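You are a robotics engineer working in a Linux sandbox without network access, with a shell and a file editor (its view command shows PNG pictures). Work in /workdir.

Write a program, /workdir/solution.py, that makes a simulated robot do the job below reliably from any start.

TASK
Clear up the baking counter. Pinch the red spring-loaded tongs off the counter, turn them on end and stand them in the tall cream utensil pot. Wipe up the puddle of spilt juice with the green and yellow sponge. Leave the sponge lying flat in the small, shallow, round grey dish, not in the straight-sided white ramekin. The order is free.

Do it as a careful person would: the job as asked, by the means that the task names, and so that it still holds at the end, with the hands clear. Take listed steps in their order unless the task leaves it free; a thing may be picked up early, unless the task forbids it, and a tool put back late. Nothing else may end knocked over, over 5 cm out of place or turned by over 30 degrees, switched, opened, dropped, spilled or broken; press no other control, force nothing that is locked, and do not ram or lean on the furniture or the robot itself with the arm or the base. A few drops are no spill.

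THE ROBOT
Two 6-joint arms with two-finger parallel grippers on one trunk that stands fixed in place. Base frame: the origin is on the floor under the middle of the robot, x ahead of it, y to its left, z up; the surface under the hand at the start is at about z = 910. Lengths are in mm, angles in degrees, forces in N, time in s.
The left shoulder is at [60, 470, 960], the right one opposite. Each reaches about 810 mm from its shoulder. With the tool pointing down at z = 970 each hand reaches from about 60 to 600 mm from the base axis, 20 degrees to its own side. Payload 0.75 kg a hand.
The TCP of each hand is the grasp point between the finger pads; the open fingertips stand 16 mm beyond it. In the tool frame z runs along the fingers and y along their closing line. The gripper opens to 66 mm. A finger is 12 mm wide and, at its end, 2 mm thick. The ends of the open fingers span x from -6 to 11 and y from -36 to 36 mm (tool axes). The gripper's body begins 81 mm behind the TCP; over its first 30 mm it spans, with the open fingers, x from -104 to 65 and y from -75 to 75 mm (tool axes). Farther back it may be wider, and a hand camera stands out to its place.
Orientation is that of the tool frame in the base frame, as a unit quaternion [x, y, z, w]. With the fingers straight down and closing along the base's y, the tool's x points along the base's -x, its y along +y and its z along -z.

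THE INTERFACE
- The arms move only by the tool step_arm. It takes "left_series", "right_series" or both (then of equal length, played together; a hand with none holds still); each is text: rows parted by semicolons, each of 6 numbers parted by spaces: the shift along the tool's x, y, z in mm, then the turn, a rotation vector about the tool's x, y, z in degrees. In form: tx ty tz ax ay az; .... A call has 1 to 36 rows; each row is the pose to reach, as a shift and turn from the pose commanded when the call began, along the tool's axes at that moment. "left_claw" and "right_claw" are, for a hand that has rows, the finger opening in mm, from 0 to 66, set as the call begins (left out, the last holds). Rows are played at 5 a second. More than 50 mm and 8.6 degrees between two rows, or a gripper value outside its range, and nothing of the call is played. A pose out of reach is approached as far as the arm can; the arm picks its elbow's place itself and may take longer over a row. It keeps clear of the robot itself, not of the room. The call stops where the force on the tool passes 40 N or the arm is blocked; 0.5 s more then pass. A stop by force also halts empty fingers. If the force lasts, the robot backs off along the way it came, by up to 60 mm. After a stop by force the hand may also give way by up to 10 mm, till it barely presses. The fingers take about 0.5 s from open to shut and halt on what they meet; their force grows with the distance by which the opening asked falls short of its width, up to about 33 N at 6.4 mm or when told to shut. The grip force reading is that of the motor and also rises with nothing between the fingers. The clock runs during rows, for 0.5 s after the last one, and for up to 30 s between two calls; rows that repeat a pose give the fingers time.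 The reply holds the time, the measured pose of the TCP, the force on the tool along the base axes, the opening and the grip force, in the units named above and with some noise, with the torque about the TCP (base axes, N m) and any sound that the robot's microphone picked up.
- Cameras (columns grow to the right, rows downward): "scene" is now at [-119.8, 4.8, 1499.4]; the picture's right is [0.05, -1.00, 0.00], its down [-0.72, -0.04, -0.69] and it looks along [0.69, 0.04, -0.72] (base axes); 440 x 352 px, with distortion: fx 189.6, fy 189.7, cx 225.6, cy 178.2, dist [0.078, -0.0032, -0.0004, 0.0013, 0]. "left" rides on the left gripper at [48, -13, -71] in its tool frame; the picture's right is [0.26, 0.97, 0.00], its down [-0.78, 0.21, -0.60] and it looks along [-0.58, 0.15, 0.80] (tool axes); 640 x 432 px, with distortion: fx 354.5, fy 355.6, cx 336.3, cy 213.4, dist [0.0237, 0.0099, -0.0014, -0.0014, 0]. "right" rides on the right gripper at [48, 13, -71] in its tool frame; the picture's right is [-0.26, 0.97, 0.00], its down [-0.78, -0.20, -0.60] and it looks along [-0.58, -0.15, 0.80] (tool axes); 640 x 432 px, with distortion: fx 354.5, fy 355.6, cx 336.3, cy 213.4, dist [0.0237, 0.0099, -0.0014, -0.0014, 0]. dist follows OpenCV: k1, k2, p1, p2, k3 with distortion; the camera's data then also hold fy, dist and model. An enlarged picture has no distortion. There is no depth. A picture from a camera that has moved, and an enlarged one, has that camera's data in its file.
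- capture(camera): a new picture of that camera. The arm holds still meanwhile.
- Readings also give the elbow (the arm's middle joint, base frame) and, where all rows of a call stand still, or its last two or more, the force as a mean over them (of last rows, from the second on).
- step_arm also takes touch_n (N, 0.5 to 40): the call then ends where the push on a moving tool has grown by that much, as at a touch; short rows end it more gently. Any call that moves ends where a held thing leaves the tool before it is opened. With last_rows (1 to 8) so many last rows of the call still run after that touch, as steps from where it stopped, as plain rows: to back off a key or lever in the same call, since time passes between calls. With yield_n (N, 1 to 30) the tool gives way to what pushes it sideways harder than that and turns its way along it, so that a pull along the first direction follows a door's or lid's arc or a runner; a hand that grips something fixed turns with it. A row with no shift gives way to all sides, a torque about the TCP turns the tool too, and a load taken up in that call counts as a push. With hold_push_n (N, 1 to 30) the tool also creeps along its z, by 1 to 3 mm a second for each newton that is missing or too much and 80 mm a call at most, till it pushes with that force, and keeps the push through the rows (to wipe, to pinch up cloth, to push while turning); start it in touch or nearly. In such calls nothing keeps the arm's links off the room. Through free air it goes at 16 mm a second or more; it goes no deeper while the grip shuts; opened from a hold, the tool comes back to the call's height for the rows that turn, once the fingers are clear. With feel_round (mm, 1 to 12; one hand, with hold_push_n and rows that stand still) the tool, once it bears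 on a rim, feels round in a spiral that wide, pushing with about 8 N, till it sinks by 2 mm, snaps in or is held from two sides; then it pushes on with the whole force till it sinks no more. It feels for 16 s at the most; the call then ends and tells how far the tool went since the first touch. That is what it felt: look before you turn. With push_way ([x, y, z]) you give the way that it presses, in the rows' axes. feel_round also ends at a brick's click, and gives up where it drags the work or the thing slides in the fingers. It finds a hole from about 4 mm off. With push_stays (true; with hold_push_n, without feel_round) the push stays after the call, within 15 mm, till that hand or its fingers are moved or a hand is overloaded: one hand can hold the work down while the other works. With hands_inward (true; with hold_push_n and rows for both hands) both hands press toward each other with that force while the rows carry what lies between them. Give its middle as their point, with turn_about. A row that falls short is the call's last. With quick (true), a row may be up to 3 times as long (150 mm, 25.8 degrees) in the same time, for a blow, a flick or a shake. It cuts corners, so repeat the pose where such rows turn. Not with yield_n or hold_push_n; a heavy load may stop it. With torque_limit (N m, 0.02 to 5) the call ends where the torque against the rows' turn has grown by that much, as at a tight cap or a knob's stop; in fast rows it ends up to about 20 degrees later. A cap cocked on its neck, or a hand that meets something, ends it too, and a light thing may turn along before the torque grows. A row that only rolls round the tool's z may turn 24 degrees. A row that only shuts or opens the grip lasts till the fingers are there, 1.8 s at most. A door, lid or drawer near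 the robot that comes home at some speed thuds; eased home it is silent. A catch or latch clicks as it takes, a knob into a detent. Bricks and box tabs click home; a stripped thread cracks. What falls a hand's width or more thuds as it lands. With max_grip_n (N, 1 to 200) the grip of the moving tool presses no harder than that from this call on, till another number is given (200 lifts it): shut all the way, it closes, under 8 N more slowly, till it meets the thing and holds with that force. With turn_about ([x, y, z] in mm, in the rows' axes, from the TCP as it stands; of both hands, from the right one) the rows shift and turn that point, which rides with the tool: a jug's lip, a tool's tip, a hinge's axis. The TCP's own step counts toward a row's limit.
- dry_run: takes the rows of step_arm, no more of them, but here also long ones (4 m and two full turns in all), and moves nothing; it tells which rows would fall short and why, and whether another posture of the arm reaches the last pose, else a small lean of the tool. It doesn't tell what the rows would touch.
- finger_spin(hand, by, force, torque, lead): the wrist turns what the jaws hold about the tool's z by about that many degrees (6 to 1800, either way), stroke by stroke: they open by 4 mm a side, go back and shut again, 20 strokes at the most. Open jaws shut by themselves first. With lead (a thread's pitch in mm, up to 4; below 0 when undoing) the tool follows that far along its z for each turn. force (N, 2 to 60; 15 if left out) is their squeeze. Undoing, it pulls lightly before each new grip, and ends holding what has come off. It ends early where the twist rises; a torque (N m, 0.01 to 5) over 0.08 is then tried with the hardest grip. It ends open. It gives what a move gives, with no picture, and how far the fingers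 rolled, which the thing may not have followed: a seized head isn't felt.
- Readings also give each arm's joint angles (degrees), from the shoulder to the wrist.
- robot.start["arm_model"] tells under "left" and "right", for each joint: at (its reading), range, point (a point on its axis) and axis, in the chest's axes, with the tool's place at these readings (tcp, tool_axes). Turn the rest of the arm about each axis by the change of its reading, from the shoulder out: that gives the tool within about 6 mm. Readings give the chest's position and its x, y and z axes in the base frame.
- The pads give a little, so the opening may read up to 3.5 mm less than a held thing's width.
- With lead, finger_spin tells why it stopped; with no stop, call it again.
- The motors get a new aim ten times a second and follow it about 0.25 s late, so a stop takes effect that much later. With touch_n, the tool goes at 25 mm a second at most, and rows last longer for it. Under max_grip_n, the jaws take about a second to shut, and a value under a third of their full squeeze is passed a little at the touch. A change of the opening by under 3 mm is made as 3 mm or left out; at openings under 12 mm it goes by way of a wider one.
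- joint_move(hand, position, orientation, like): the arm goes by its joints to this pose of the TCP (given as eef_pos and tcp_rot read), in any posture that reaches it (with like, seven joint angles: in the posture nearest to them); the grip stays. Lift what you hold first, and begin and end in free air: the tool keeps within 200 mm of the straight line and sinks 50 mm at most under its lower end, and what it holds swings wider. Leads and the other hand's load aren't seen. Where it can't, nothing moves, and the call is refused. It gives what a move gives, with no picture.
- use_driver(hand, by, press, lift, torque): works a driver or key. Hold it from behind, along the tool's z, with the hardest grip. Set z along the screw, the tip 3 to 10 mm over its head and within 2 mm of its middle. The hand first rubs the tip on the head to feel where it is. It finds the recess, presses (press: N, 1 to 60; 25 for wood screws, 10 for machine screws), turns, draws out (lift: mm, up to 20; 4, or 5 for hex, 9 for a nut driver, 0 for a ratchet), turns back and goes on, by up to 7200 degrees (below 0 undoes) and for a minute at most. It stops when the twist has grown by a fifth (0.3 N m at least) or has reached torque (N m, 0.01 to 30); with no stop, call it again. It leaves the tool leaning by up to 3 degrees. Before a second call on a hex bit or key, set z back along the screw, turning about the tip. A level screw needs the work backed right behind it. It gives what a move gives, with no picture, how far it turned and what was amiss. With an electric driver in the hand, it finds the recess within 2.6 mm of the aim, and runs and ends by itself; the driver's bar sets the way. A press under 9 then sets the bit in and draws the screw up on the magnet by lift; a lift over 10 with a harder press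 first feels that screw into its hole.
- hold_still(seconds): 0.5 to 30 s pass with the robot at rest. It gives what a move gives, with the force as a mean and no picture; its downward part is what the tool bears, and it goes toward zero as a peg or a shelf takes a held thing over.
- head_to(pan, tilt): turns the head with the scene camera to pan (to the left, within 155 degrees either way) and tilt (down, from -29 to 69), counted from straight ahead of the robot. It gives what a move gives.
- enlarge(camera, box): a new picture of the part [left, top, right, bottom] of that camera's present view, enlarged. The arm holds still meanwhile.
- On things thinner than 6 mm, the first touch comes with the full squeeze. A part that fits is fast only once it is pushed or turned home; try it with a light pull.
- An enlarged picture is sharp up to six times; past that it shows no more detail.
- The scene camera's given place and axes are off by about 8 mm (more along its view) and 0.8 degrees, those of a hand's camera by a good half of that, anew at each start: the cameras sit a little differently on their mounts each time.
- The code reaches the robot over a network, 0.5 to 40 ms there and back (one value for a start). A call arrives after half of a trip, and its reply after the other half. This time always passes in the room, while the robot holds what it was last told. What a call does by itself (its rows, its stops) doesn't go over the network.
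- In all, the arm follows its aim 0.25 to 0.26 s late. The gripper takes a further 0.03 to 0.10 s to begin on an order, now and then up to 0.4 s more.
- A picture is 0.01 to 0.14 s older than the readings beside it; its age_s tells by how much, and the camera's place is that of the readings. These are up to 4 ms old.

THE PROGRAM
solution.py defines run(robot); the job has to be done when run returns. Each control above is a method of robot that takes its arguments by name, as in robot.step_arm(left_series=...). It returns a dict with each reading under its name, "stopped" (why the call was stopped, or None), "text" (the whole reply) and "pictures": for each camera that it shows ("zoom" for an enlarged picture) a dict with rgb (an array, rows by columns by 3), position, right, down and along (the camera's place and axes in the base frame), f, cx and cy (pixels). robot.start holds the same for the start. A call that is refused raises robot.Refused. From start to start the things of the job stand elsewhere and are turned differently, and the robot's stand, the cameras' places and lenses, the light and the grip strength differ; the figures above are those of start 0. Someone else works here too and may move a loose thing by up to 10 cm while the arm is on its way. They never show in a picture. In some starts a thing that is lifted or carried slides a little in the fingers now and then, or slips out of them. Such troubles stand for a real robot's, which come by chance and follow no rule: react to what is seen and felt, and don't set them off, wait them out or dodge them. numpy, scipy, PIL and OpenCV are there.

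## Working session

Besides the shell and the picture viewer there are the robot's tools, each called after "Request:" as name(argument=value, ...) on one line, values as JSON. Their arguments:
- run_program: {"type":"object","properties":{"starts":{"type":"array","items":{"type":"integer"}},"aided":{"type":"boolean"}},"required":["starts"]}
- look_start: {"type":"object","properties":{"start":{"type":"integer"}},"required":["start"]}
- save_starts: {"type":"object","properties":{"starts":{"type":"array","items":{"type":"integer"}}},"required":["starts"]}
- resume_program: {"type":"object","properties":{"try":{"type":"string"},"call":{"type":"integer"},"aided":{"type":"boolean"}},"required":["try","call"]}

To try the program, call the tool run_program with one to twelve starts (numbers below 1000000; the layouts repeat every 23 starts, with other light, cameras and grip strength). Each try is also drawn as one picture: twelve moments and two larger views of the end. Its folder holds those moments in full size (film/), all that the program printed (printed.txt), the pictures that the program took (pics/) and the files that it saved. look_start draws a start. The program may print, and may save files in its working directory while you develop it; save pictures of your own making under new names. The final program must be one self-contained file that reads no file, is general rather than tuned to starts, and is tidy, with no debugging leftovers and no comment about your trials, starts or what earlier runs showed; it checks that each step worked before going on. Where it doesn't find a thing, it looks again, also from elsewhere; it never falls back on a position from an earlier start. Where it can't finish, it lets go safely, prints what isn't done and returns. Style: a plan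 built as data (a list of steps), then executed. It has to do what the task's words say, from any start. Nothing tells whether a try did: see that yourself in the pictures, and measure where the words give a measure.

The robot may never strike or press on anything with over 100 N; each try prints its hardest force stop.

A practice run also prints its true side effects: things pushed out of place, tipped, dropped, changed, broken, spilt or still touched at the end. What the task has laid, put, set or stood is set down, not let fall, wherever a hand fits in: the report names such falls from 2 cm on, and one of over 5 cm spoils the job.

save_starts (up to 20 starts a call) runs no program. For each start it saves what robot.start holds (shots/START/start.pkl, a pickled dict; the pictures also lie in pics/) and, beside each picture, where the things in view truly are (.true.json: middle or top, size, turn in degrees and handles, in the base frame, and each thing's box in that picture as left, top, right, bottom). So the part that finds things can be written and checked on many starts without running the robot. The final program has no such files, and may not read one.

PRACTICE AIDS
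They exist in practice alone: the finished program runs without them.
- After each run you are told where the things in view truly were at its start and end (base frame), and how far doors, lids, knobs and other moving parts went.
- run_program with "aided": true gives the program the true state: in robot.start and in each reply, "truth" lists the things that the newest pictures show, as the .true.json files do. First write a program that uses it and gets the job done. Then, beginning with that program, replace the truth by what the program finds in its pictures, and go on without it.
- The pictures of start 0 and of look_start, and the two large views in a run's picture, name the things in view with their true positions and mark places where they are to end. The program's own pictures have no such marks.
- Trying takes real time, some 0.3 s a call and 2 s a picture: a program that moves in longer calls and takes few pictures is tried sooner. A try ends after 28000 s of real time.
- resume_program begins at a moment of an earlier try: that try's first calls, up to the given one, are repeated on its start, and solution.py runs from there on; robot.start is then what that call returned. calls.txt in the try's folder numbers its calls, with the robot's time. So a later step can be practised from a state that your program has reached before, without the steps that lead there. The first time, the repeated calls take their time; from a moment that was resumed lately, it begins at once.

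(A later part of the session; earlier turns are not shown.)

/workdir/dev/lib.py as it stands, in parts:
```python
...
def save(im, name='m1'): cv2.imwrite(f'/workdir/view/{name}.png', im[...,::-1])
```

View /tmp/m116.png

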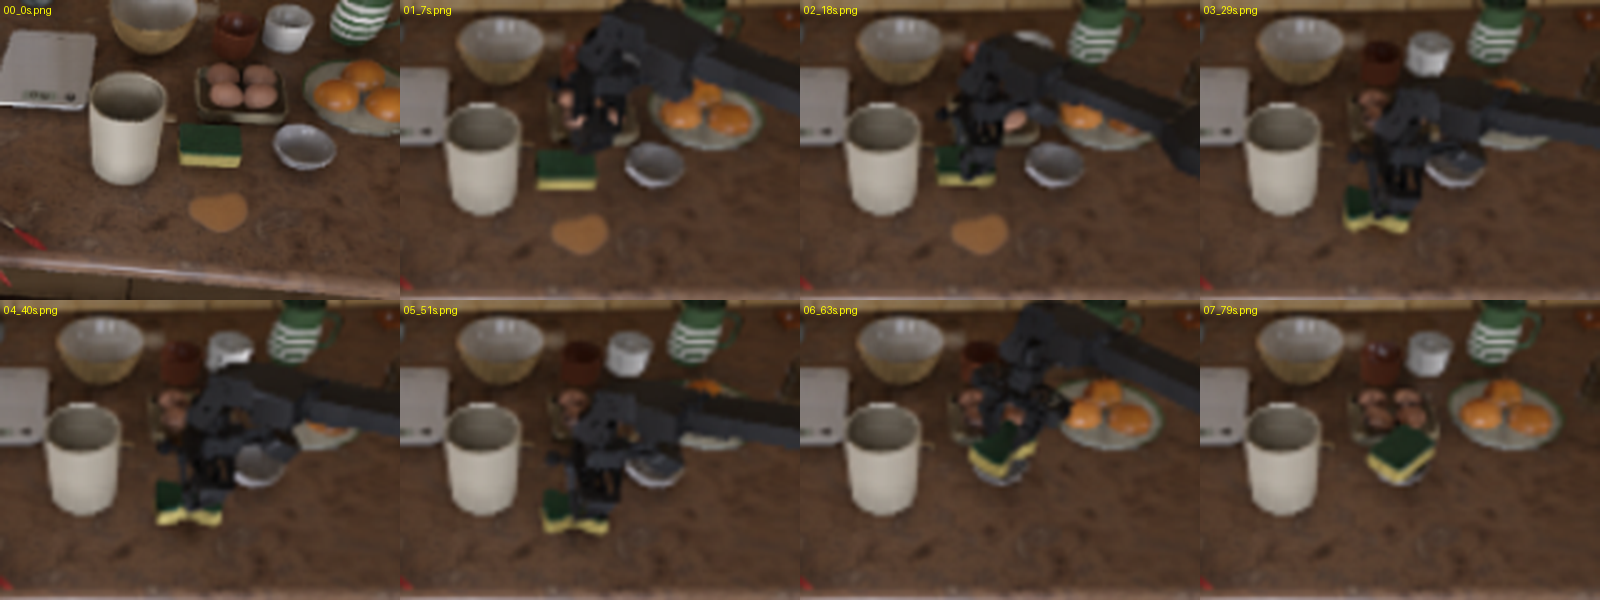

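View /tmp/m053.png

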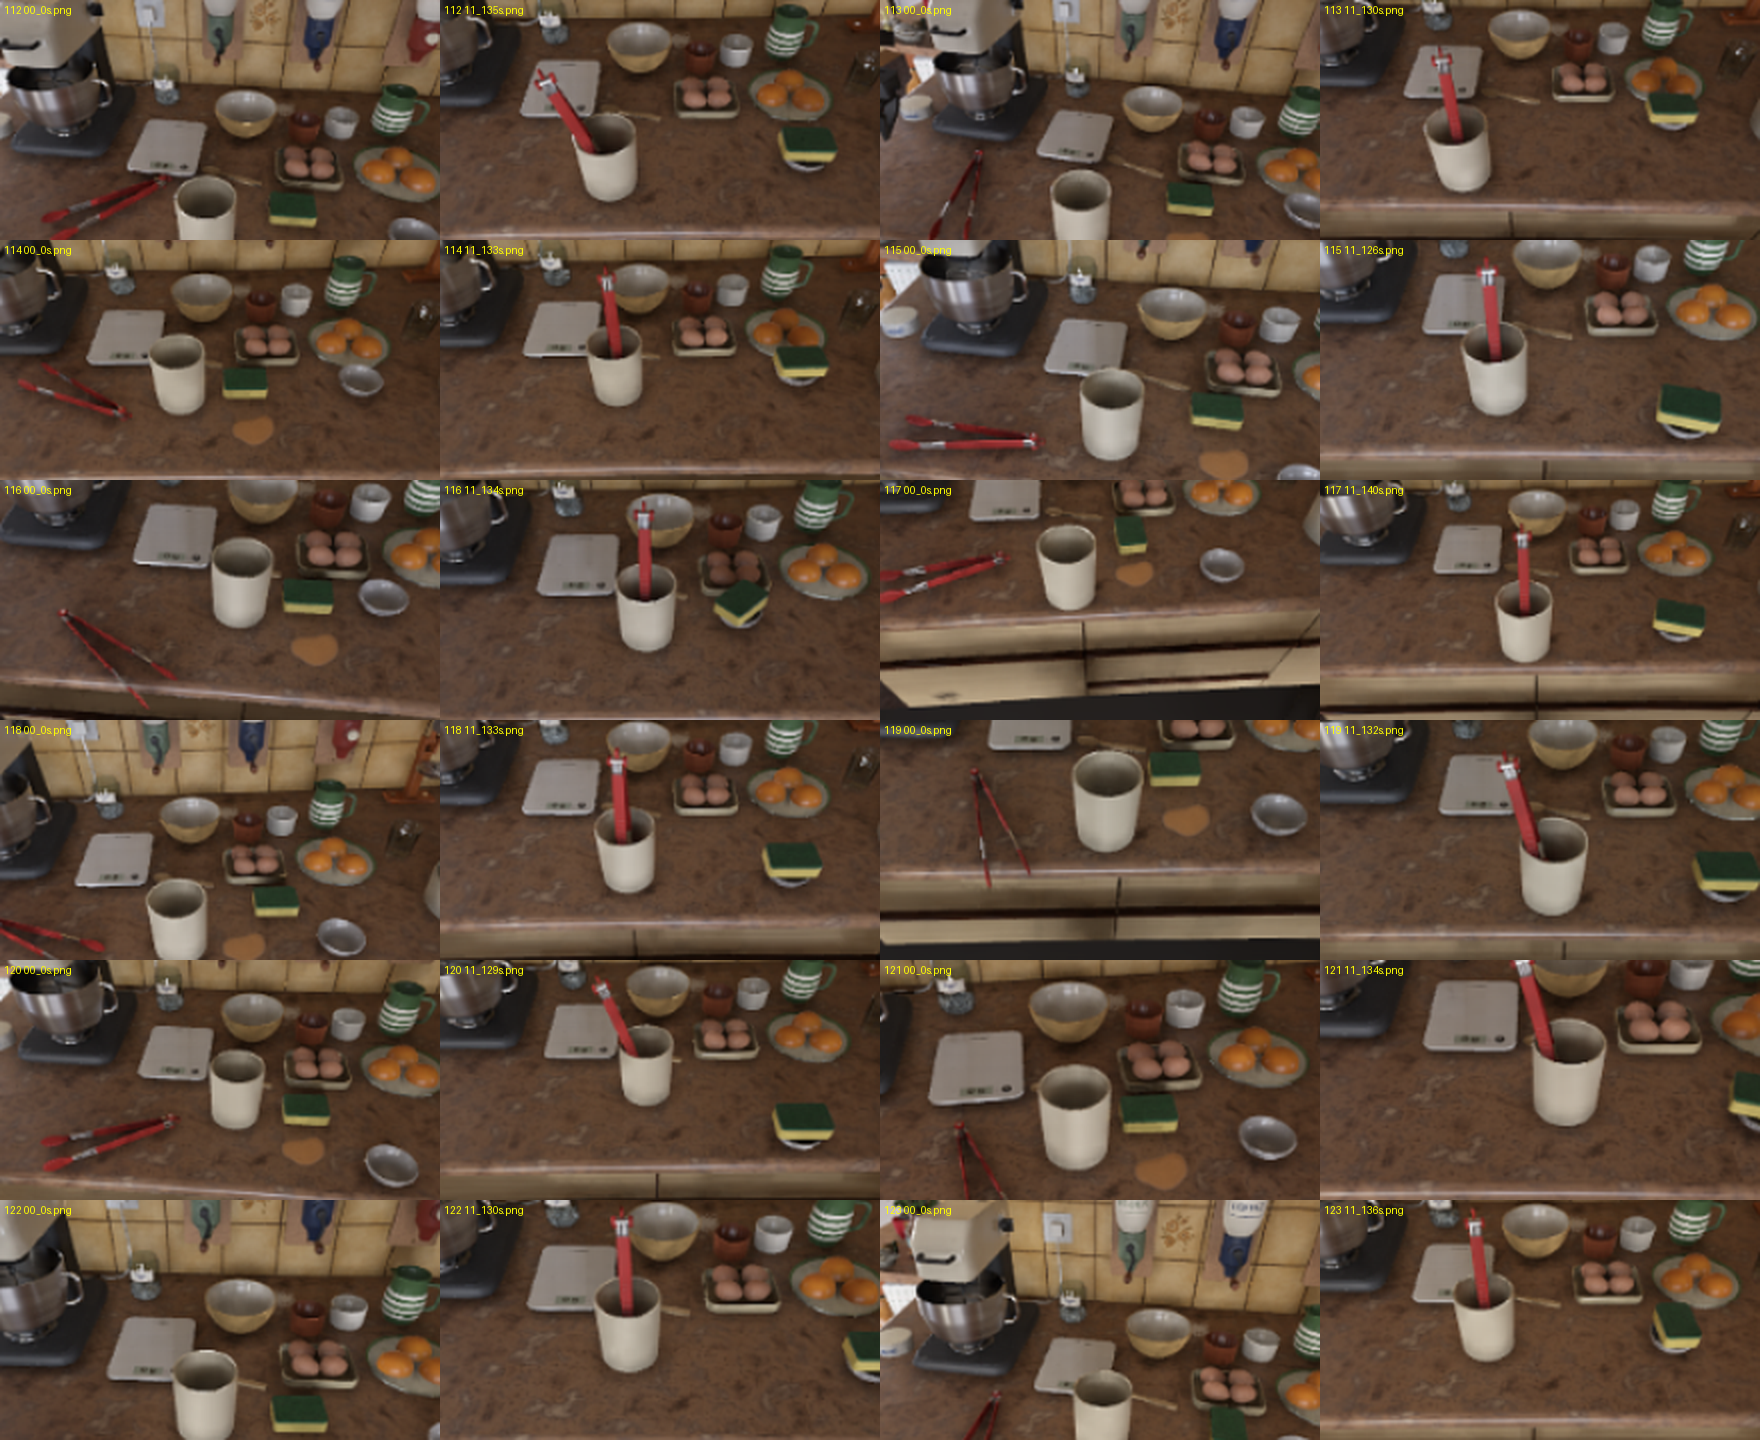

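```bash
cd /workdir && python3 - <<'E'
from PIL import Image, ImageDraw
import glob
fs=[f'runs/053_start116/pics/{n}_zoom.png' for n in ('040','041','057','058','061','063','065','081')]
W,H=400,320
m=Image.new('RGB',(4*W,2*H))
for i,f in enumerate(fs):
    im=Image.open(f).convert('RGB'); im.thumbnail((W,H))
    ImageDraw.Draw(im).text((4,4),f.split('/')[-1],fill=(255,255,0))
    m.paste(im,((i%4)*W,(i//4)*H))
m.save('/tmp/m116z.png')
E
sed -n 48,70p runs/053_start116/calls.txt | cut -c1-130
```

```text
48 54.8 s enlarge
49 54.8 s enlarge
50 57.1 s step_arm
51 57.1 s enlarge
52 58.7 s step_arm
53 58.7 s enlarge
54 61.6 s step_arm
55 61.6 s enlarge
56 62.5 s step_arm
57 64.1 s step_arm
58 65.5 s step_arm
59 66.8 s step_arm
60 69.8 s step_arm
61 71.1 s step_arm
62 73.2 s step_arm
63 74.5 s step_arm
64 74.5 s capture
65 78.7 s step_arm
66 78.7 s enlarge
67 78.8 s enlarge
68 79.0 s enlarge
69 79.1 s enlarge
70 79.2 s enlarge
```

View /tmp/m116z.png

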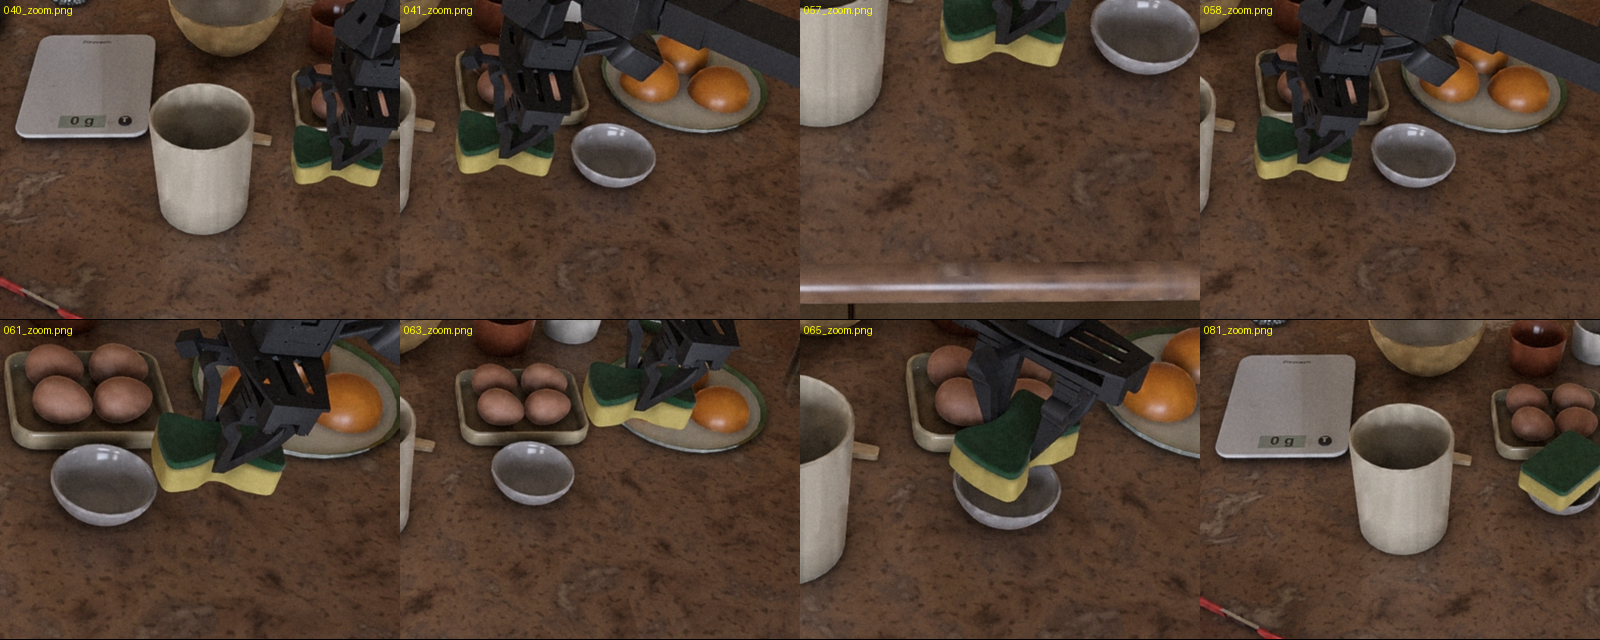

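```bash
cd /workdir && sed -n 420,960p solution.py
```

```text
    return seeds[view.shows(placed(seeds, np.array([[0, 0, height]])))[:, 0]]


def find_pot(view):
    spot, share = fit_body(view, view.cream, POT_BODY, round_seeds(view, POT_HIGH / 2), 30, (0, 1))
    return on_counter([*spot[:2], 0]) if share > 0.5 else None


def find_dish(view):
    view = view.without(view.spongy > 0.5)
    spot, share = fit_body(view, view.grey, DISH_BODY, round_seeds(view, DISH_HIGH), 30, (0, 1))
    return on_counter([*spot[:2], 0]) if share > 0.72 else None


def dish_shows_at(view, place):
    """Whether what the sponge leaves to be seen of the dish is at that place."""
    spot, share = snap(view.without(view.spongy > 0.5), view.grey, DISH_BODY, np.r_[place[:2, 3], 0], 5)
    return share > 0.3 and length(spot[:2] - place[:2, 3]) < 5


def sponge_patches(view, lift=0.0):
    return [points.mean(0) for points in blobs(view, 2 * view.spongy, lift + SPONGE_HIGH, 1200)[:3]]


def find_sponge(view, lift=0.0, least=0.55):
    """The frame of the sponge, if it lies flat that high over the counter. In shadow its sides lose their green."""
    seeds = [(*middle, heading) for middle in sponge_patches(view, lift) for heading in range(0, 180, 45)]
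    fits = [fit_body(view, layer, SPONGE_BODY + lift * Z, seeds, 35, (22.5, 7.5))
            for layer in (view.spongy, np.maximum(view.spongy, view.yellow))]
    spot, share = max(fits, key=lambda found: found[1])
    return raised(on_counter(spot), lift) if share > least else None


def askew_sponge(views, near):
    """The frame of the sponge in any posture, from how far its patch reaches in views from several sides."""
    ways, outlines = ring(1, 0, 24)[:, :2].T, []
    for view in views:
        scale = length(view.eye - near) / view.lens[0, 0]
        brush = cv2.getStructuringElement(cv2.MORPH_ELLIPSE, (int(5 / scale) * 2 + 1,) * 2)
        patches = cv2.morphologyEx(((view.spongy > 0.2) & (view.seen > 0.99)).astype(np.uint8), cv2.MORPH_OPEN, brush)
        pixels, labels = np.argwhere(patches)[:, ::-1], ndimage.label(patches)[0][patches > 0]
        nearby = labels[length(pixels - view.pixels(near)) * scale < 45]
        if len(nearby):
            outlines.append((view, (pixels[labels == np.bincount(nearby).argmax()] @ ways).max(0), scale))
    if len(outlines) < 2:
        return None

    def place(trial):
        return nudged(shift(*near), trial) @ shift(z=-SPONGE_HIGH / 2)

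    def misfit(trial):
        points = carry(place(trial), SPONGE_BODY)
        beyond = np.hstack([((view.pixels(points) @ ways).max(0) - reach) * scale for view, reach, scale in outlines])
        return np.minimum(beyond, 2 * np.sqrt(1 + abs(beyond)) - 2)

    seeds = [offset(np.eye(4), turn(Z, heading) @ turn(axis, tilt))
             for heading in range(0, 360, 45) for axis, tilt in ((X, 0), (X, 70), (Y, 70))]
    fit = min((least_squares(misfit, seed, loss="soft_l1", max_nfev=30) for seed in seeds), key=lambda fit: fit.cost)
    if np.median(abs(fit.fun)) > 2.5:
        return None

    def greenness(place):
        """How much greener the views show the top face than the bottom face."""
        faces = carry(place, [[[0, 0, SPONGE_HIGH], [0, 0, 0]]])
        sights = [(view, (view.eye - near) @ place[:3, 2] / length(view.eye - near)) for view, _, _ in outlines]
        return sum(facing * (-0.35 - view.sample(view.tones[0], faces)[0, int(facing < 0)]) for view, facing in sights)

    return max(place(fit.x), place(fit.x) @ shift(z=SPONGE_HIGH) @ turn(X, 180), key=greenness)


def held_sponge(view, place):
    """Corrects the frame of the level sponge in the fingers, across the line of sight."""
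    spot, lift = np.r_[place[:2, 3], heading_of(place)], place[2, 3] - COUNTER
    seen, share = fit_body(view, view.spongy, SPONGE_BODY + lift * Z, [spot], 25, (10, 5))
    miss, sight = np.r_[(seen - spot)[:2], 0], place[:3, 3] - view.eye
    return shift(*miss - sight * (miss @ sight) / (sight @ sight)) @ place if share > 0.35 else place


def find_juice(view):
    """Points all over the puddle."""
    return next(iter(blobs(view, cv2.GaussianBlur(view.juicy, (0, 0), 1.5), 0, 1800)), None)


def tongs_arms(places, heights):
    """Points on both arms of the open tongs; their frame has its origin at the hinge and its x toward the tips."""
    return np.array([[s, side * (5.5 + 0.108 * s), z] for s in places for side in (-1, 1) for z in heights])


TONGS_RED = np.vstack([tongs_arms(np.r_[22:164:10, 214:262:7], (9, 15, 21)), ring(7, 29, 6), ring(6, 15, 6) - 13 * X])
TONGS_NOT_RED = np.vstack([tongs_arms([171, 180, 192, 202, 270, 276], (15,)),
                           [[s, 0, 15] for s in range(150, 250, 20)]])


def find_tongs(view):
    red = cv2.GaussianBlur(view.red, (0, 0), 1.0)

    def score(spots):
        inside, outside = (view.sample(red, placed(spots, points)).mean(1) for points in (TONGS_RED, TONGS_NOT_RED))
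        return inside - 0.4 * outside

    fits = []
    for points in blobs(view, red, TONGS_HIGH / 2, 300, join=30):
        middle = points.mean(0)
        axis = np.linalg.svd(points - middle, full_matrices=False)[2][0]
        for way in (axis, -axis):
            heading = np.degrees(np.arctan2(way[1], way[0]))

            def about_middle(trials):
                angles = np.radians(heading + trials[:, 2])
                ways = np.c_[np.cos(angles), np.sin(angles)]
                across = ways[:, ::-1] * [-1, 1]
                return np.c_[middle + ways * trials[:, :1] + across * trials[:, 1:2], np.degrees(angles)]

            best, fit = search(lambda trials: score(about_middle(trials)), [-125, 0, 0],
                               [[(80, 8), (24, 3), (12, 1.5)], [(8, 1), (3, 0.75), (1.5, 0.3)]])
            fits.append((about_middle(best[None])[0], fit))
    spot, fit = max(fits, key=lambda found: found[1], default=(None, 0.0))
    if fit < 0.3:
        return None
    shown = view.shows(placed(spot, TONGS_RED)).mean()
    return on_counter(spot) if fit > 0.55 * shown else None


# The shut tongs from the side, as (along, across, 0).
SHUT_RED = np.array([[s, z, 0] for s in np.r_[22:164:10, 218:258:6] for z in (-7, 0, 7)])
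SHUT_NOT_RED = np.array([[s, z, 0] for s in range(25, 265, 20) for z in (-18, 18)] +
                        [[s, z, 0] for s in (8, 170, 176, 190, 202, 268, 272) for z in (-3, 3)])


def held_tongs(view, place, pinch):
    """Corrects the frame of the shut tongs for a slide and a swing about the point where they are pinched."""
    plane = place @ shift(pinch, 0, TONGS_HIGH / 2) @ turn(X, 90) @ shift(z=-COUNTER)
    red = cv2.GaussianBlur(view.red, (0, 0), 1.0)

    def score(spots):
        inside, outside = (view.sample(red, carry(plane, placed(spots, points - pinch * X))).mean(1)
                           for points in (SHUT_RED, SHUT_NOT_RED))
        return inside - outside - length(spots) / 2000

    spot, fit = search(score, (0, 0, 0), [[(75, 5), (20, 4), (60, 3)], [(5, 1), (4, 1), (3, 0.5)]])
    return plane @ on_counter(spot) @ turn(X, -90) @ shift(-pinch, 0, -TONGS_HIGH / 2) if fit > 0.35 else None


def tongs_stand_in(view, pot):
    """Whether a red handle rises out of the pot."""
    heights = np.arange(POT_HIGH + 10, POT_HIGH + 100, 10)

    def score(trials):
        across = trials[:, None, :2] + trials[:, None, 2:] * (heights[:, None] - POT_HIGH)
        points = np.dstack([across, np.broadcast_to(heights, across.shape[:2])])
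        return view.sample(view.red, carry(pot, points)).mean(1)

    _, fit = search(score, np.zeros(4), [[(40, 20), (44, 4), (0.5, 0.25), (0.5, 0.05)]])
    return fit > 0.7


@dataclass(frozen=True, eq=False)
class Thing:
    """A thing of the job: how to find it, its outline, and upright posts (x, y, radius, height) that cover it."""
    name: str
    find: Callable
    body: np.ndarray
    posts: np.ndarray


POT = Thing("pot", find_pot, POT_BODY, np.array([[0, 0, POT_RADIUS, POT_HIGH]]))
DISH = Thing("dish", find_dish, DISH_BODY, np.array([[0, 0, DISH_RADIUS, DISH_HIGH]]))
SPONGE = Thing("sponge", find_sponge, SPONGE_BODY,
               np.array([[x, y, 19, SPONGE_HIGH] for x in (-31, 0, 31) for y in (-15, 15)]))
TONGS = Thing("tongs", find_tongs, tongs_arms((-20, TONGS_LONG), (0, TONGS_HIGH)),
              np.array([[x, y, 16, TONGS_HIGH] for x, y, _ in tongs_arms(range(-5, 260, 26), (0,)) * [1, 0.6, 1]]))


# ---------------------------------------------------------------- arms

OPEN = 66.0
TIP_X, TIP_Z = 3.0, 16.5
DOWN = turn(Y, 180)

# By how many degrees each joint trails its command, going down and going up.
DRAG = np.array([[-0.2, -1.8, -0.4, -0.2, -0.3, -0.2], [0.2, 0.1, 0.4, 0.2, 0.1, 0.2]])

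# Balls (x, y, z, radius) that cover the open gripper, in tool axes.
FINGER_BALLS = np.array([[x, side * y, z, radius] for side in (-1, 1) for x, y, z, radius in
                         ((3, 35, 11, 6), (3, 38, -6, 11), (-8, 43, -28, 13), (14, 43, -28, 13),
                          (-14, 46, -54, 15), (20, 46, -54, 15))], float)
BODY_BALLS = np.array([[0, y, -87, 24] for y in (-56, -28, 0, 28, 56)] +
                      [[52, y, -79, 15] for y in (-13, 13)] +
                      [[x, y, z, 22] for x, z in ((-92, -118), (-62, -122)) for y in (-8, 8)] +
                      [[-8, 0, -120, 35], [0, 0, -160, 42], [0, 0, -200, 36]], float)

# The edges round the end of a finger, as the hand's camera sees them: (x, z) on the finger's inner face.
NEAR_FINGER_EDGE = np.array([[24.2, -25.5], [8.7, 16.9], [-1.9, 17.1], [-4.3, -11.1]])
FAR_FINGER_EDGE = np.array([[16.2, -15.2], [8.5, 16.9], [-1.7, 16.9], [-7.2, -9.4]])


def gaps(poses, balls, posts):
    """The least gap between the balls at each pose and upright posts (x, y, radius, height over the counter)."""
    poses, posts = np.reshape(poses, (-1, 4, 4)), np.reshape(posts, (-1, 4))
    posts = posts[length(posts[:, None, :2] - poses[:, :2, 3]).min(1) - posts[:, 2] < 230]
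    centres = (balls[:, :3] @ poses[:, :3, :3].swapaxes(1, 2) + poses[:, None, :3, 3])[:, :, None]
    beside = np.hypot(centres[..., 0] - posts[:, 0], centres[..., 1] - posts[:, 1]) - posts[:, 2]
    above = centres[..., 2] - COUNTER - posts[:, 3]
    distance = np.hypot(np.maximum(beside, 0), np.maximum(above, 0)) + np.minimum(np.maximum(beside, above), 0)
    return (distance - balls[:, 3:]).min((1, 2), initial=999)


def paced(poses, speed):
    """A pose for each row of a move through these poses that starts and ends gently; speed is in mm a second."""
    legs = [offset(start, end) for start, end in zip(poses, poses[1:])]
    times = np.cumsum([0] + [max(length(leg[:3]), 5 * length(leg[3:]), 1e-6) * 5 / speed for leg in legs])
    paces = np.ones(int(np.ceil(times[-1])) + (times[-1] > 2))
    paces[[0, -1]] = 0.5
    rows = []
    for time in np.cumsum(paces) / paces.sum() * times[-1]:
        leg = min(np.searchsorted(times, time), len(legs)) - 1
        rows.append(nudged(poses[leg], legs[leg] * (time - times[leg]) / (times[leg + 1] - times[leg])))
    return rows


class Linkage:
    """The kinematics of an arm, with the elbow up and the wrist bent forward."""

    def __init__(self, model, chest):
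        tool = frame(np.add(model["tcp"], chest), Rotation.from_matrix(np.transpose(model["tool_axes"])))
        self.shoulder, elbow, wrist = np.add(model["point"], chest)[[1, 3, 5]]
        self.upper, self.fore, self.hand = length([elbow - self.shoulder, wrist - elbow, tool[:3, 3] - wrist])
        self.zero = np.zeros(6)
        self.zero[1:3] = self.joints(tool)[1:3] - np.array(model["at"])[[1, 3]]
        self.limits = np.array(model["range"], float)[[0, 1, 3, 4, 5, 6]]
        self.limits[[2, 4], 0] = 15, 10

    def joints(self, pose):
        reach = pose[:3, 3] - self.hand * pose[:3, 2] - self.shoulder
        cosine = (reach @ reach - self.upper ** 2 - self.fore ** 2) / (2 * self.upper * self.fore)
        bend = np.arccos(np.clip(cosine, -1, 1))
        lean = (np.arctan2(length(reach[:2]), reach[2])
                - np.arctan2(self.fore * np.sin(bend), self.upper + self.fore * np.cos(bend)))
        swing, lean, bend = np.degrees([np.arctan2(reach[1], reach[0]), lean, bend])
        wrist = (turn(Z, swing) @ turn(Y, lean + bend))[:3, :3].T @ pose[:3, :3]
        angles = (np.arctan2(wrist[1, 2], wrist[0, 2]), np.arccos(np.clip(wrist[2, 2], -1, 1)),
                  np.arctan2(wrist[2, 1], -wrist[2, 0]))
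        return np.array([swing, lean, bend, *np.degrees(angles)]) - self.zero

    def pose(self, joints):
        swing, lean, bend, roll, pitch, spin = joints + self.zero
        return (shift(*self.shoulder) @ turn(Z, swing) @ turn(Y, lean) @ shift(z=self.upper) @ turn(Y, bend)
                @ shift(z=self.fore) @ turn(Z, roll) @ turn(Y, pitch) @ shift(z=self.hand) @ turn(Z, spin))


class Hand:
    """One arm with its gripper and camera. Poses are true ones, in the map's frame, unless they are called read."""

    def __init__(self, robot, side):
        self.robot, self.side = robot, side
        self.linkage = Linkage(robot.start["arm_model"][side], robot.start["chest position"])
        self.rest = shift(280, self.linkage.shoulder[1] * 0.85, COUNTER + 230) @ DOWN
        self.take(robot.start)
        self.aim = self.read
        self.error, self.drag = np.zeros(6), DRAG.copy()
        view = View(robot.start["pictures"][side])
        self.mount = self.given_mount = inverse(self.read) @ view.pose
        self.finger_views = [view] if self.is_open else []
        self.white = None
        self.load = self.grip = self.took_at = None

    def take(self, reply):
        self.read = frame(reply[f"{self.side}_eef_pos"], Rotation.from_quat(reply[f"{self.side}_tcp_rot"]))
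        self.width, self.grip_force = reply[f"{self.side}_width"], reply[f"{self.side}_grip_force"]
        self.elbow = np.array(reply[f"{self.side}_elbow"])

    @property
    def pose(self):
        return nudged(self.read, self.error)

    @property
    def is_open(self):
        return self.width > OPEN - 2

    @property
    def squeezes(self):
        return self.grip_force > 2.5

    @property
    def load_place(self):
        return self.pose @ inverse(self.grip)

    def finger_balls(self):
        """Balls that cover the fingers as they stand, in tool axes."""
        return FINGER_BALLS - np.sign(FINGER_BALLS[:, 1:2]) * [0, (OPEN - self.width) / 2, 0, 0]

    def front_balls(self):
        """Balls that cover the fingers and what they hold, in tool axes."""
        if not self.load:
            return self.finger_balls()
        x, y, radius, height = self.load.posts.T
        return np.vstack([self.finger_balls(), np.c_[carry(inverse(self.grip), np.c_[x, y, height / 2]), radius]])

    def arm_balls(self):
        """Balls that cover the gripper and the forearm, in the base frame."""
        balls = np.vstack([self.finger_balls(), BODY_BALLS])
        centres = carry(self.pose, balls[:, :3])
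        return np.c_[np.vstack([centres, np.linspace(centres[-1], self.elbow, 8)]), np.r_[balls[:, 3], [45] * 8]]

    def joints(self, pose):
        return self.linkage.joints(nudged(pose, -self.error))

    def leeway(self, poses):
        """By how many degrees each pose keeps off the joints' ends, the stretched arm and the straight wrist."""
        joints = np.array([self.joints(pose) for pose in poses])
        return np.minimum(joints - self.linkage.limits[:, 0], self.linkage.limits[:, 1] - joints).min(1)

    def sweep(self, start, end):
        """Poses along the way on which all joints turn evenly from one pose to another."""
        first, last = self.joints(start), self.joints(end)
        count = int(np.max(abs(last - first) / [4, 4, 6, 8, 8, 10])) + 3
        return [nudged(self.linkage.pose(joints), self.error) for joints in np.linspace(first, last, count)[1:]]

    def play(self, aims, claw=None):
        """Commands read poses, a row each. Gives why the hand did not get to the last, or None."""
        for first in range(0, len(aims), 36):
            part, back = aims[first:first + 36], inverse(self.aim)
            rows = ";".join(" ".join(f"{value:.2f}" for value in offset(np.eye(4), back @ aim)) for aim in part)
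            jaws = {} if claw is None else {f"{self.side}_claw": claw}
            reply = self.robot.step_arm(**{f"{self.side}_series": rows}, **jaws)
            self.take(reply)
            if "now the measured one" in reply["text"]:
                self.aim = self.read
            elif reply["stopped"] or "short by" in reply["text"]:
                way = [aim for start, end in zip([self.aim] + part, part) for aim in line(start, end, 4, 1)]
                self.aim = min(way, key=lambda aim: apart(aim, self.read))
            else:
                self.aim = part[-1]
                continue
            return reply["stopped"] or "it cannot reach that far"
        return None

    def follow(self, way, stride, touching):
        """Commands the poses with each joint leading by what friction holds it back, and learns that lead."""
        reached = self.linkage.joints(self.read)
        lead, going, aims = self.linkage.joints(self.aim) - reached, np.zeros(6), [self.aim]
        for pose in way:
            joints = self.joints(pose)
            moves = abs(joints - reached) > 0.1
            going[moves], reached[moves] = np.sign(joints - reached)[moves], joints[moves]
            lead[going < 0], lead[going > 0] = self.drag[0, going < 0], self.drag[1, going > 0]
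            aims += line(aims[-1], self.linkage.pose(joints + lead), stride, 8)
        stop = self.play(aims[1:] + aims[-1:])
        if not stop and not touching:
            lag = self.linkage.joints(self.aim) - self.linkage.joints(self.read)
            self.drag += 0.7 * np.array([going < 0, going > 0]) * (np.clip(lag, DRAG - 1.5, DRAG + 1.5) - self.drag)
        return stop

    def move(self, *poses, speed=150, touching=False):
        """Goes through the poses in straight lines; after an alarm over a load that is still there, it goes on."""
        way = paced([self.pose, *poses], speed)
        for _ in range(15):
            stop = self.follow(way, min(2 + 0.4 * speed, 46), touching)
            self.check_load()
            if not stop:
                return
            if "left the tool" not in stop:
                break
            way = way[np.argmin([apart(pose, self.pose) for pose in way]):]
        raise Trouble(f"the {self.side} hand was held up: {stop}")

    def settle(self, pose, within=2.5, speed=80):
        """Goes to a pose, and takes out what is left of the way down to so many mm."""
        for _ in range(3):
            self.move(pose, speed=speed)
            if np.all(abs(offset(self.pose, pose)[:3]) < within):
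                break

    def jaws(self, opening, rows=3):
        self.play([self.aim] * rows, claw=opening)

    def grasp(self, thing, grip, opening):
        """Shuts the fingers on a thing; grip is the tool's pose in that thing's frame."""
        self.jaws(opening, rows=5)
        self.load, self.grip, self.took_at = thing, grip, self.pose
        self.check_load()

    def check_load(self):
        if self.load and not self.squeezes:
            name, self.load = self.load.name, None
            raise Trouble(f"the fingers do not have the {name}")

    def release(self, *openings):
        self.load = None
        for opening in (*openings, OPEN):
            self.jaws(opening)

    def look(self, counter):
        """A picture from the hand's camera; the grain of the counter in it corrects the hand's pose."""
        view = View(self.robot.capture(camera=self.side)["pictures"][self.side])
        if len(self.finger_views) < 3 and self.is_open:
            self.finger_views.append(view)
            self.find_mount()
        view.pose = self.pose @ self.mount
        for side in (-1, 1):
            finger = [[x, side * (self.width / 2 + y), z] for x, y, z in
                      (*product((-3, 10), (0, 3), (18,)), *product((-24, 30), (0, 22), (-48,)))]
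            view.hide(carry(self.pose, finger), 5)
        view.balance(counter.bare_points(), self.white)
        self.white = view.white
        if counter.locate(view):
            self.error = offset(self.read, view.pose @ inverse(self.mount))
        return view

    def find_mount(self):
        """Finds how the camera sits on the gripper from where the ends of the open fingers show in its pictures."""
        view = self.finger_views[-1]
        view.pose = self.given_mount
        near = np.sign(view.eye[1])
        points, normals = [], []
        for side, edge in ((near, NEAR_FINGER_EDGE), (-near, FAR_FINGER_EDGE)):
            corners = np.insert(edge, 1, side * OPEN / 2, axis=1)
            pixels = view.pixels(corners)
            for k in range(3):
                across = (pixels[k + 1] - pixels[k])[::-1] * [1, -1]
                across *= np.sign(across @ (pixels[k] + pixels[k + 1] - pixels[0] - pixels[3])) / length(across)
                points.append(np.linspace(corners[k], corners[k + 1], 14)[1:-1])
                normals.append(np.tile(across, (12, 1)))
        points, normals = np.vstack(points), np.vstack(normals)
        shade = np.log(cv2.GaussianBlur(np.mean([each.rgb[..., 0] for each in self.finger_views], 0), (0, 0), 0.8) + 8)

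        def score(shifts, width):
            pixels = view.pixels(points - shifts[:, None])
            outer, inner = (at_pixels(shade, pixels + way * normals) for way in (width, -width))
            return np.tanh((outer - inner) / 0.5).mean(1)

        rough, _ = search(lambda shifts: score(shifts, 3.5) - (length(shifts) / 50) ** 2, np.zeros(3), [[(16, 1)] * 3])
        best, _ = search(lambda shifts: score(shifts, 1.2), rough, [[(3, 0.3)] * 3])
        self.mount = shift(*best) @ self.given_mount


# ---------------------------------------------------------------- the robot at the counter

COUNTER_POST = (0, 0, 9999, 0)
UNREACHABLE = 1000
BOWS = ((0, 0, 0), (0, 0, 50), (0, 0, 110), (-70, 0, 40), (0, 70, 40), (0, -70, 40))


def crowding(gap):
    """The cost of poses that leave these gaps."""
    costs = np.maximum(25 - gap, 0) ** 2 / 10
    return costs.max() + costs.mean()


def strain(leeway):
    """The cost of poses that leave the joints this leeway."""
    costs = np.maximum(25 - leeway, 0) ** 2 / 10 + UNREACHABLE * (leeway < 0)
    return costs.max() + costs.mean()


def cheapest(options, cost, what):
    options = list(options)
    costs = [cost(option) for option in options]
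    if min(costs) >= UNREACHABLE:
        raise Trouble(f"there is no way to {what}")
    return options[int(np.argmin(costs))]


class Job:
    """What the robot knows of the counter, and how it looks and gets about there."""

    def __init__(self, robot):
        self.robot = robot
        self.hands = self.right, self.left = Hand(robot, "right"), Hand(robot, "left")
        self.head = self.counter = self.juice = None
        self.clutter = np.zeros((0, 4))
        self.places = {}
        self.flat = True
        self.wiped = self.laid = self.turned = self.stood = self.checked = False

    def holder(self, thing):
        return next((hand for hand in self.hands if hand.load is thing), None)

    def zoom(self, point, span):
        """An enlarged picture from the head, about so many mm wide at that point, with the arms left out."""
        size = np.array(self.head.seen.shape[::-1])
        depth = (point - self.head.eye) @ self.head.pose[:3, 2]
        half = size * np.clip(self.head.lens[0, 0] * span / depth / size[0], 1 / 6, 1) / 2
        middle = np.clip(self.head.pixels(point), half, size - half)
        box = [int(value) for value in (*(middle - half), *(middle + half))]
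        view = View(self.robot.enlarge(camera="scene", box=box)["pictures"]["zoom"])
        view.white = self.head.white
        for hand in self.hands:
            view.hide_balls(hand.arm_balls())
        return view

    def panorama(self):
        view = stitched([self.zoom(np.array([410, y, COUNTER]), 500) for y in (430, 145, -145, -430)])
        view.white = self.head.white
        return view

    def close_up(self, thing):
        return self.zoom(carry(self.places[thing], thing.body.mean(0)), 440)

    def wide_views(self):
        """Ever more searching looks: from the head with the hands out of the way, and then from the empty hands."""
        for hand in self.hands:
            self.park(hand)
        yield self.panorama()
        for hand in self.hands:
            for share in () if hand.load else (0.9, 0.4):
                self.travel(hand, shift(320, hand.rest[1, 3] * share, COUNTER + 220) @ turn(Y, 10) @ DOWN)
                yield hand.look(self.counter)
            self.park(hand)

    def sight(self, thing, view):
        """Notes where a view shows a thing. Gives how far any of it is from where it was last seen, or None."""
        before = self.places.get(thing)
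        place = self.sponge_in(view) if thing is SPONGE else thing.find(view)
        if thing is DISH and before is not None and (place is None or apart(place, before) > 120):
            place = before if dish_shows_at(view, before) else place
        if place is None:
            return None
        if thing is SPONGE and before is not None and place[:3, 0] @ before[:3, 0] < 0:
            place = place @ turn(Z, 180)
        self.places[thing] = place
        moved = np.inf if before is None else length(carry(place, thing.body) - carry(before, thing.body)).max()
        return moved

    def stays(self, thing, within, view):
        """Whether the view, or else the head, shows a thing within so many mm of where it was last seen."""
        moved = self.sight(thing, view)
        if moved is None:
            moved = self.sight(thing, self.close_up(thing))
        return moved is not None and moved < within

    def glance(self, thing):
        """Whether the head sees a thing near where it was last seen."""
        return thing in self.places and self.sight(thing, self.close_up(thing)) is not None

    def find(self, thing):
        """Finds a thing anew, moving the hands if it has to."""
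        if not self.glance(thing) and all(self.sight(thing, view) is None for view in self.wide_views()):
            raise Trouble(f"the {thing.name} is nowhere to be seen")

    def sponge_in(self, view):
```

```bash
cd /workdir && sed -n 960,1270p solution.py
```

```text
    def sponge_in(self, view):
        """The sponge lies on the dish where it would be too near it to lie on the counter."""
        if DISH in self.places:
            place = find_sponge(view, DISH_HIGH, least=0.72)
            if place is not None and length(place[:2, 3] - self.places[DISH][:2, 3]) < 42:
                return place
        return find_sponge(view, least=0.72)

    def posts(self, but):
        """Upright posts that cover all that stands on the counter."""
        posts = [self.clutter]
        for thing, place in self.places.items():
            if thing is TONGS and self.stood:
                posts.append([[*self.places[POT][:2, 3], 80, TONGS_LONG + 25]])
            elif thing not in but and not self.holder(thing):
                tops = carry(place, thing.posts[:, [0, 1, 3]])
                posts.append(np.c_[tops[:, :2], thing.posts[:, 2], np.maximum(tops[:, 2] - COUNTER, thing.posts[:, 3])])
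        return np.vstack(posts)

    def cost(self, hand, poses, touched=()):
        """How ill these poses suit a hand: for its joints, and for coming near what it is not to touch."""
        cost = strain(hand.leeway(poses))
        if cost < UNREACHABLE:
            body = gaps(poses, BODY_BALLS, np.vstack([self.posts(()), COUNTER_POST]))
            cost += min(crowding(np.minimum(body, gaps(poses, hand.front_balls(), self.posts(touched)))), 500)
        return cost

    def travel(self, hand, goal):
        """Takes a hand to a pose on a short way that is clear of everything."""
        def way(option):
            up, over, bow = option
            first, last = raised(hand.pose, up), raised(goal, over)
            sweep = hand.sweep(first, last)
            arch = np.sin(np.linspace(0, np.pi, len(sweep) + 1)[1:])
            return first, [shift(*np.multiply(bow, share)) @ pose for pose, share in zip(sweep, arch)]

        def cost(option):
            first, sweep = way(option)
            low = crowding(gaps(sweep, hand.front_balls(), COUNTER_POST))
            return self.cost(hand, [first] * bool(option[0]) + sweep) + low + (sum(option[:2]) + length(option[2])) / 12

        best = cheapest(product((0, 40, 90), (0, 40), BOWS), cost, f"take the {hand.side} hand there")
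        first, sweep = way(best)
        hand.move(first, *sweep, goal)

    def back_off(self, hand, distance=70):
        """Draws the fingers back along their length, as far as the arm allows."""
        way = line(hand.pose, hand.pose @ shift(z=-distance), 10)
        way = way[:int(np.cumprod(hand.leeway(way) > 0).sum())]
        if way:
            hand.move(way[-1], speed=60)

    def park(self, hand):
        if length(hand.pose[:3, 3] - hand.rest[:3, 3]) > 90:
            self.travel(hand, hand.rest)

    def approach(self, thing, plan):
        """Brings a hand down over a thing, looking on the way. The plan gives a hand and poses in the thing's frame."""
        for _ in range(4):
            self.find(thing)
            hand, way = plan(self)
            self.park(self.left if hand is self.right else self.right)
            self.travel(hand, self.places[thing] @ way[0])
            if self.stays(thing, 25, hand.look(self.counter)):
                hand.settle(self.places[thing] @ way[1])
                if self.stays(thing, 8, hand.look(self.counter)):
                    return hand, way[2:]
                self.back_off(hand, 40)
        raise Trouble(f"the {thing.name} does not stay where it is seen")

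    def recover(self):
        """After a mishap the empty hands open and get out of the way."""
        for hand in self.hands:
            if not hand.load:
                if not hand.is_open:
                    hand.release()
                over_pot = POT in self.places and length(hand.pose[:2, 3] - self.places[POT][:2, 3]) < 60
                if over_pot or hand.pose[2, 3] < COUNTER + 80:
                    self.back_off(hand)
                self.park(hand)

    def put_back(self):
        """Sets down what the hands hold where they took it up."""
        for hand in self.hands:
            if hand.load:
                self.travel(hand, raised(hand.took_at, 40))
                hand.move(hand.took_at, speed=40, touching=True)
                way_out = slide_off(hand.load_place, hand.grip) if hand.load is SPONGE else ()
                hand.release()
                for pose in way_out:
                    hand.move(pose, speed=40, touching=True)
        self.recover()


def survey(job):
    job.robot.head_to(pan=0, tilt=48)
    job.head = View(job.robot.capture(camera="scene")["pictures"]["scene"])
    view = job.panorama()
    view.balance(grid(np.arange(300, 550, 10), np.arange(-400, 400, 10), [COUNTER])[:, :, 0])
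    job.head.white = view.white
    job.counter = CounterMap(view)
    rest = view.without(np.zeros_like(view.seen))
    for thing in (POT, DISH, SPONGE, TONGS):
        place = thing.find(view)
        if place is not None:
            job.places[thing] = place
            rest.hide(carry(place, thing.body), 8)
    juice = find_juice(view)
    if juice is not None:
        rest.hide(on_the_counter(juice)[0], 8)
    job.clutter = job.counter.clutter(rest)
    job.juice = juice


def on_the_counter(points):
    return np.c_[points, np.full(len(points), COUNTER)][None]


# ---------------------------------------------------------------- the sponge

SQUEEZED = 38.0
HEADINGS = range(0, 360, 15)

# The sponge is as wide as the open jaws. So one finger goes down beside it first and nudges it into line, and the
# other then comes down past its far edge: (gap at the first finger, its depth under the top, roll of the hand).
STRADDLE = ((5, -55, 14), (5, -12, 14), (5, 9, 14), (-4, 9, 14), (-8, 8, 3), (-10, 12, 0), (-10, 22, 0))


def is_on_dish(place):
    return place[2, 3] > COUNTER + DISH_HIGH / 2


def fingertips_at(height, flip, lean):
    """The tool pointing down over a frame's origin and closing along its y, leaning toward its -x."""
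    return shift(z=height) @ turn(Y, -lean) @ turn(Z, flip) @ DOWN @ shift(x=-TIP_X, z=-TIP_Z)


def straddle(flip, lean, side):
    edge = shift(y=side * OPEN / 2, z=SPONGE_HIGH)
    return [shift(y=side * gap, z=-depth) @ edge @ turn(X, -side * roll) @ inverse(edge)
            @ fingertips_at(SPONGE_HIGH, flip, lean) for gap, depth, roll in STRADDLE]


def slide_off(place, grip):
    """The way of the open fingers off the sponge. They leave it lengthwise, as going up they would catch its edges."""
    along, _, height = carry(grip, [TIP_X, 0, TIP_Z])
    beyond, halfway = 75 * np.sign(grip[0, 0]) - along, SPONGE_HIGH / 2 - height
    return [place @ shift(x, 0, halfway + up) @ grip for x, up in ((0, 0), (beyond, 0), (beyond, 55))]


def look_round_sponge(job):
    """Finds the frame of the sponge however it stands, with the head and with the hand from two more sides."""
    hand = job.right
    middle = next((middle for view in job.wide_views() for middle in sponge_patches(view)
                   if length(job.clutter[:, :2] - middle).min(initial=99) > 20), None)
    if middle is None:
        raise Trouble("the sponge is nowhere to be seen")
    near = np.r_[middle, COUNTER + SPONGE_HIGH]
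    job.places[SPONGE] = shift(*near)
    job.glance(DISH)
    views = [job.zoom(near, 300)]
    for side in (-1, 1):
        poses = [shift(*near) @ turn(Z, side * heading) @ turn(Y, -lean) @ shift(-60, 0, 185) @ DOWN
                 for heading in (75, 60, 90, 45, 30) for lean in (15, 0)]
        job.travel(hand, cheapest(poses, lambda pose: job.cost(hand, [pose]), "look at the sponge"))
        views.append(hand.look(job.counter))
    place = askew_sponge(views, near)
    if place is None:
        raise Trouble("the sponge cannot be made out")
    return place


def by_the_faces(side, aside, flip, slant=0):
    """The tool's pose in the frame of the sponge, with a finger on each face, coming in from that side."""
    inner = np.array([SPONGE_LONG, SPONGE_WIDE]) / 2 - 18
    spot = np.clip(carry(turn(Z, side + aside), 60 * X)[:2], -inner, inner)
    return shift(*spot, SPONGE_HIGH / 2) @ turn(Z, side) @ turn(Y, 90 + slant) @ fingertips_at(-6, 90 + flip, 0)


def plan_faces(job, place):
    """The best way to take the sponge by its faces."""
    def cost(option):
        _, aside, _, slant = option
        pose = place @ by_the_faces(*option)
        if pose[2, 2] > -0.5:
            return UNREACHABLE
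        awkward = (abs(aside) + abs(slant)) / 2 + 40 * (1 + pose[2, 2])
        return job.cost(job.right, [pose @ shift(z=-60), pose], (SPONGE,)) + awkward

    return cheapest(product(HEADINGS, (-30, 0, 30), (0, 180), (-20, 0, 20)), cost, "reach the sponge")


def level_retreat(pose):
    """Where the leaning fingers get out from under the sponge without lifting it."""
    return shift(*-50 * pose[:2, 2] / length(pose[:2, 2])) @ pose


def plan_leaning(job, start, side, grip):
    """The pose that leans the sponge over on bare counter, no nearer to the counter's edge than the puddle was."""
    def merit(spot):
        room = gaps(on_counter([*spot, 0]), np.array([[0, 0, 0, 50]]), job.posts((SPONGE,)))[0]
        return min(room, 70) - length(spot - start[:2, 3]) / 20

    def pose(heading):
        place = on_counter([*spot, heading]) @ turn(Y, -45) @ turn(Z, -side)
        return raised(place, COUNTER - carry(place, SPONGE_BODY)[:, 2].min()) @ grip

    def cost(pose):
        return job.cost(job.right, [pose, level_retreat(pose)], (SPONGE,)) + twist(start, pose) / 6

    front = start[0, 3] if job.juice is None else job.juice[:, 0].mean()
    spot = max(product(front + np.arange(0, 101, 20), range(-400, -99, 20)), key=merit)
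    return cheapest(map(pose, HEADINGS), cost, "set the sponge down")


def tip_sponge_flat(job):
    """Takes a sponge that stands askew by its faces, leans it over, green side up, and lets it go."""
    hand, place = job.right, look_round_sponge(job)
    job.flat = abs(place[2, 2]) > 0.95
    if job.flat:
        return
    side, aside, flip, slant = plan_faces(job, place)
    start, grip = place @ by_the_faces(side, aside, flip, slant), by_the_faces(side, aside, flip)
    end = plan_leaning(job, start, side, grip)
    job.travel(hand, start @ shift(z=-60))
    hand.look(job.counter)
    for back in (45, 0):
        hand.settle(start @ shift(z=-back), within=4, speed=40)
    try:
        hand.grasp(SPONGE, grip, 18)
        hand.move(raised(hand.pose, 45), speed=60)
        job.travel(hand, raised(end, 25))
        hand.move(end, speed=40, touching=True)
    finally:
        hand.release()
    hand.move(level_retreat(end), speed=40, touching=True)
    job.back_off(hand, 40)
    job.find(SPONGE)
    job.flat = True


def lap(job, heading):
    """Frames of the sponge at the corners of a lap over the juice, and by how much its neighbours cut the lap."""
    axes = turn(Z, heading)[:2, :2]
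    local = job.juice @ axes
    middle = on_counter([*axes @ (local.max(0) + local.min(0)) / 2, heading])
    reach = np.maximum(np.ptp(local, axis=0) / 2 + 16 - [SPONGE_LONG / 2, SQUEEZED / 2], [5, 22])
    balls, posts = np.c_[SPONGE.posts[:, :2], np.zeros(6), SPONGE.posts[:, 2]], job.posts((SPONGE,))
    corners, cut = [], 0
    for corner in ((-1, -1), (-1, 1), (1, 1), (1, -1)):
        shares = np.linspace(1, 0.4, 7)
        frames = [middle @ shift(*reach * corner * share) for share in shares]
        best = np.argmax(np.minimum(gaps(frames, balls, posts), 6) + shares)
        corners.append(frames[best])
        cut += 1 - shares[best]
    return corners, cut


def wiping_costs(job, laps, grip, place):
    """How ill each of the laps suits the hand with that grip on the sponge, coming from that place."""
    return [job.cost(job.right, [corner @ grip for corner in corners], (SPONGE,))
            + 60 * cut + twist(place, corners[0]) / 6 for corners, cut in laps]


def plan_sponge(job):
    """The hand leans as reach demands, and so that it will keep off the things beside the juice."""
    place = job.places[SPONGE]
    touched = (SPONGE, DISH) if is_on_dish(place) else (SPONGE,)
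    laps = [lap(job, heading) for heading in HEADINGS if job.juice is not None and not job.wiped]

    @cache
    def later_cost(flip, lean):
        return min(wiping_costs(job, laps, fingertips_at(10, flip, lean), place), default=0)

    def cost(option):
        flip, lean, _ = option
        poses = [place @ pose for pose in straddle(*option)]
        camera_below = poses[-1][2, 0] < -0.1
        cost = job.cost(job.right, poses, touched) + abs(lean) / 2 + 8 * camera_below
        return cost if cost >= UNREACHABLE else cost + min(later_cost(flip, lean), 300)

    best = cheapest(product((0, 180), range(-40, 41, 5), (-1, 1)), cost, "reach the sponge")
    return job.right, straddle(*best)


def pick_up_sponge(job):
    job.flat = False
    hand, way = job.approach(SPONGE, plan_sponge)
    place = job.places[SPONGE]
    job.flat, job.laid = True, job.wiped and is_on_dish(place)
    if job.laid:
        job.back_off(hand, 40)
        return
    for pose in way:
        hand.settle(place @ pose, within=4, speed=40)
    hand.grasp(SPONGE, shift(y=-way[-1][1, 3]) @ way[-1], SQUEEZED)
    hand.grip = raised(hand.grip, hand.pose[2, 3] - (place @ way[-1])[2, 3])
    hand.move(raised(hand.pose, 25), speed=60)


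def plan_wiping(job, hand):
    """The poses of the best lap, and a pose beside it from which the head sees the wiped place."""
    laps = [lap(job, heading) for heading in HEADINGS]
    costs = wiping_costs(job, laps, hand.grip, hand.load_place)
    corners, _ = laps[cheapest(range(len(laps)), costs.__getitem__, "wipe there")]
    middle = on_counter([*job.juice.mean(0), heading_of(corners[0])]) @ hand.grip
    aside = cheapest([shift(x, y, 40) @ middle for x, y in ((100, 0), (80, -80), (0, -130))],
                     lambda pose: job.cost(hand, [pose]), "get off the juice")
    return [corner @ hand.grip for corner in corners], aside
```

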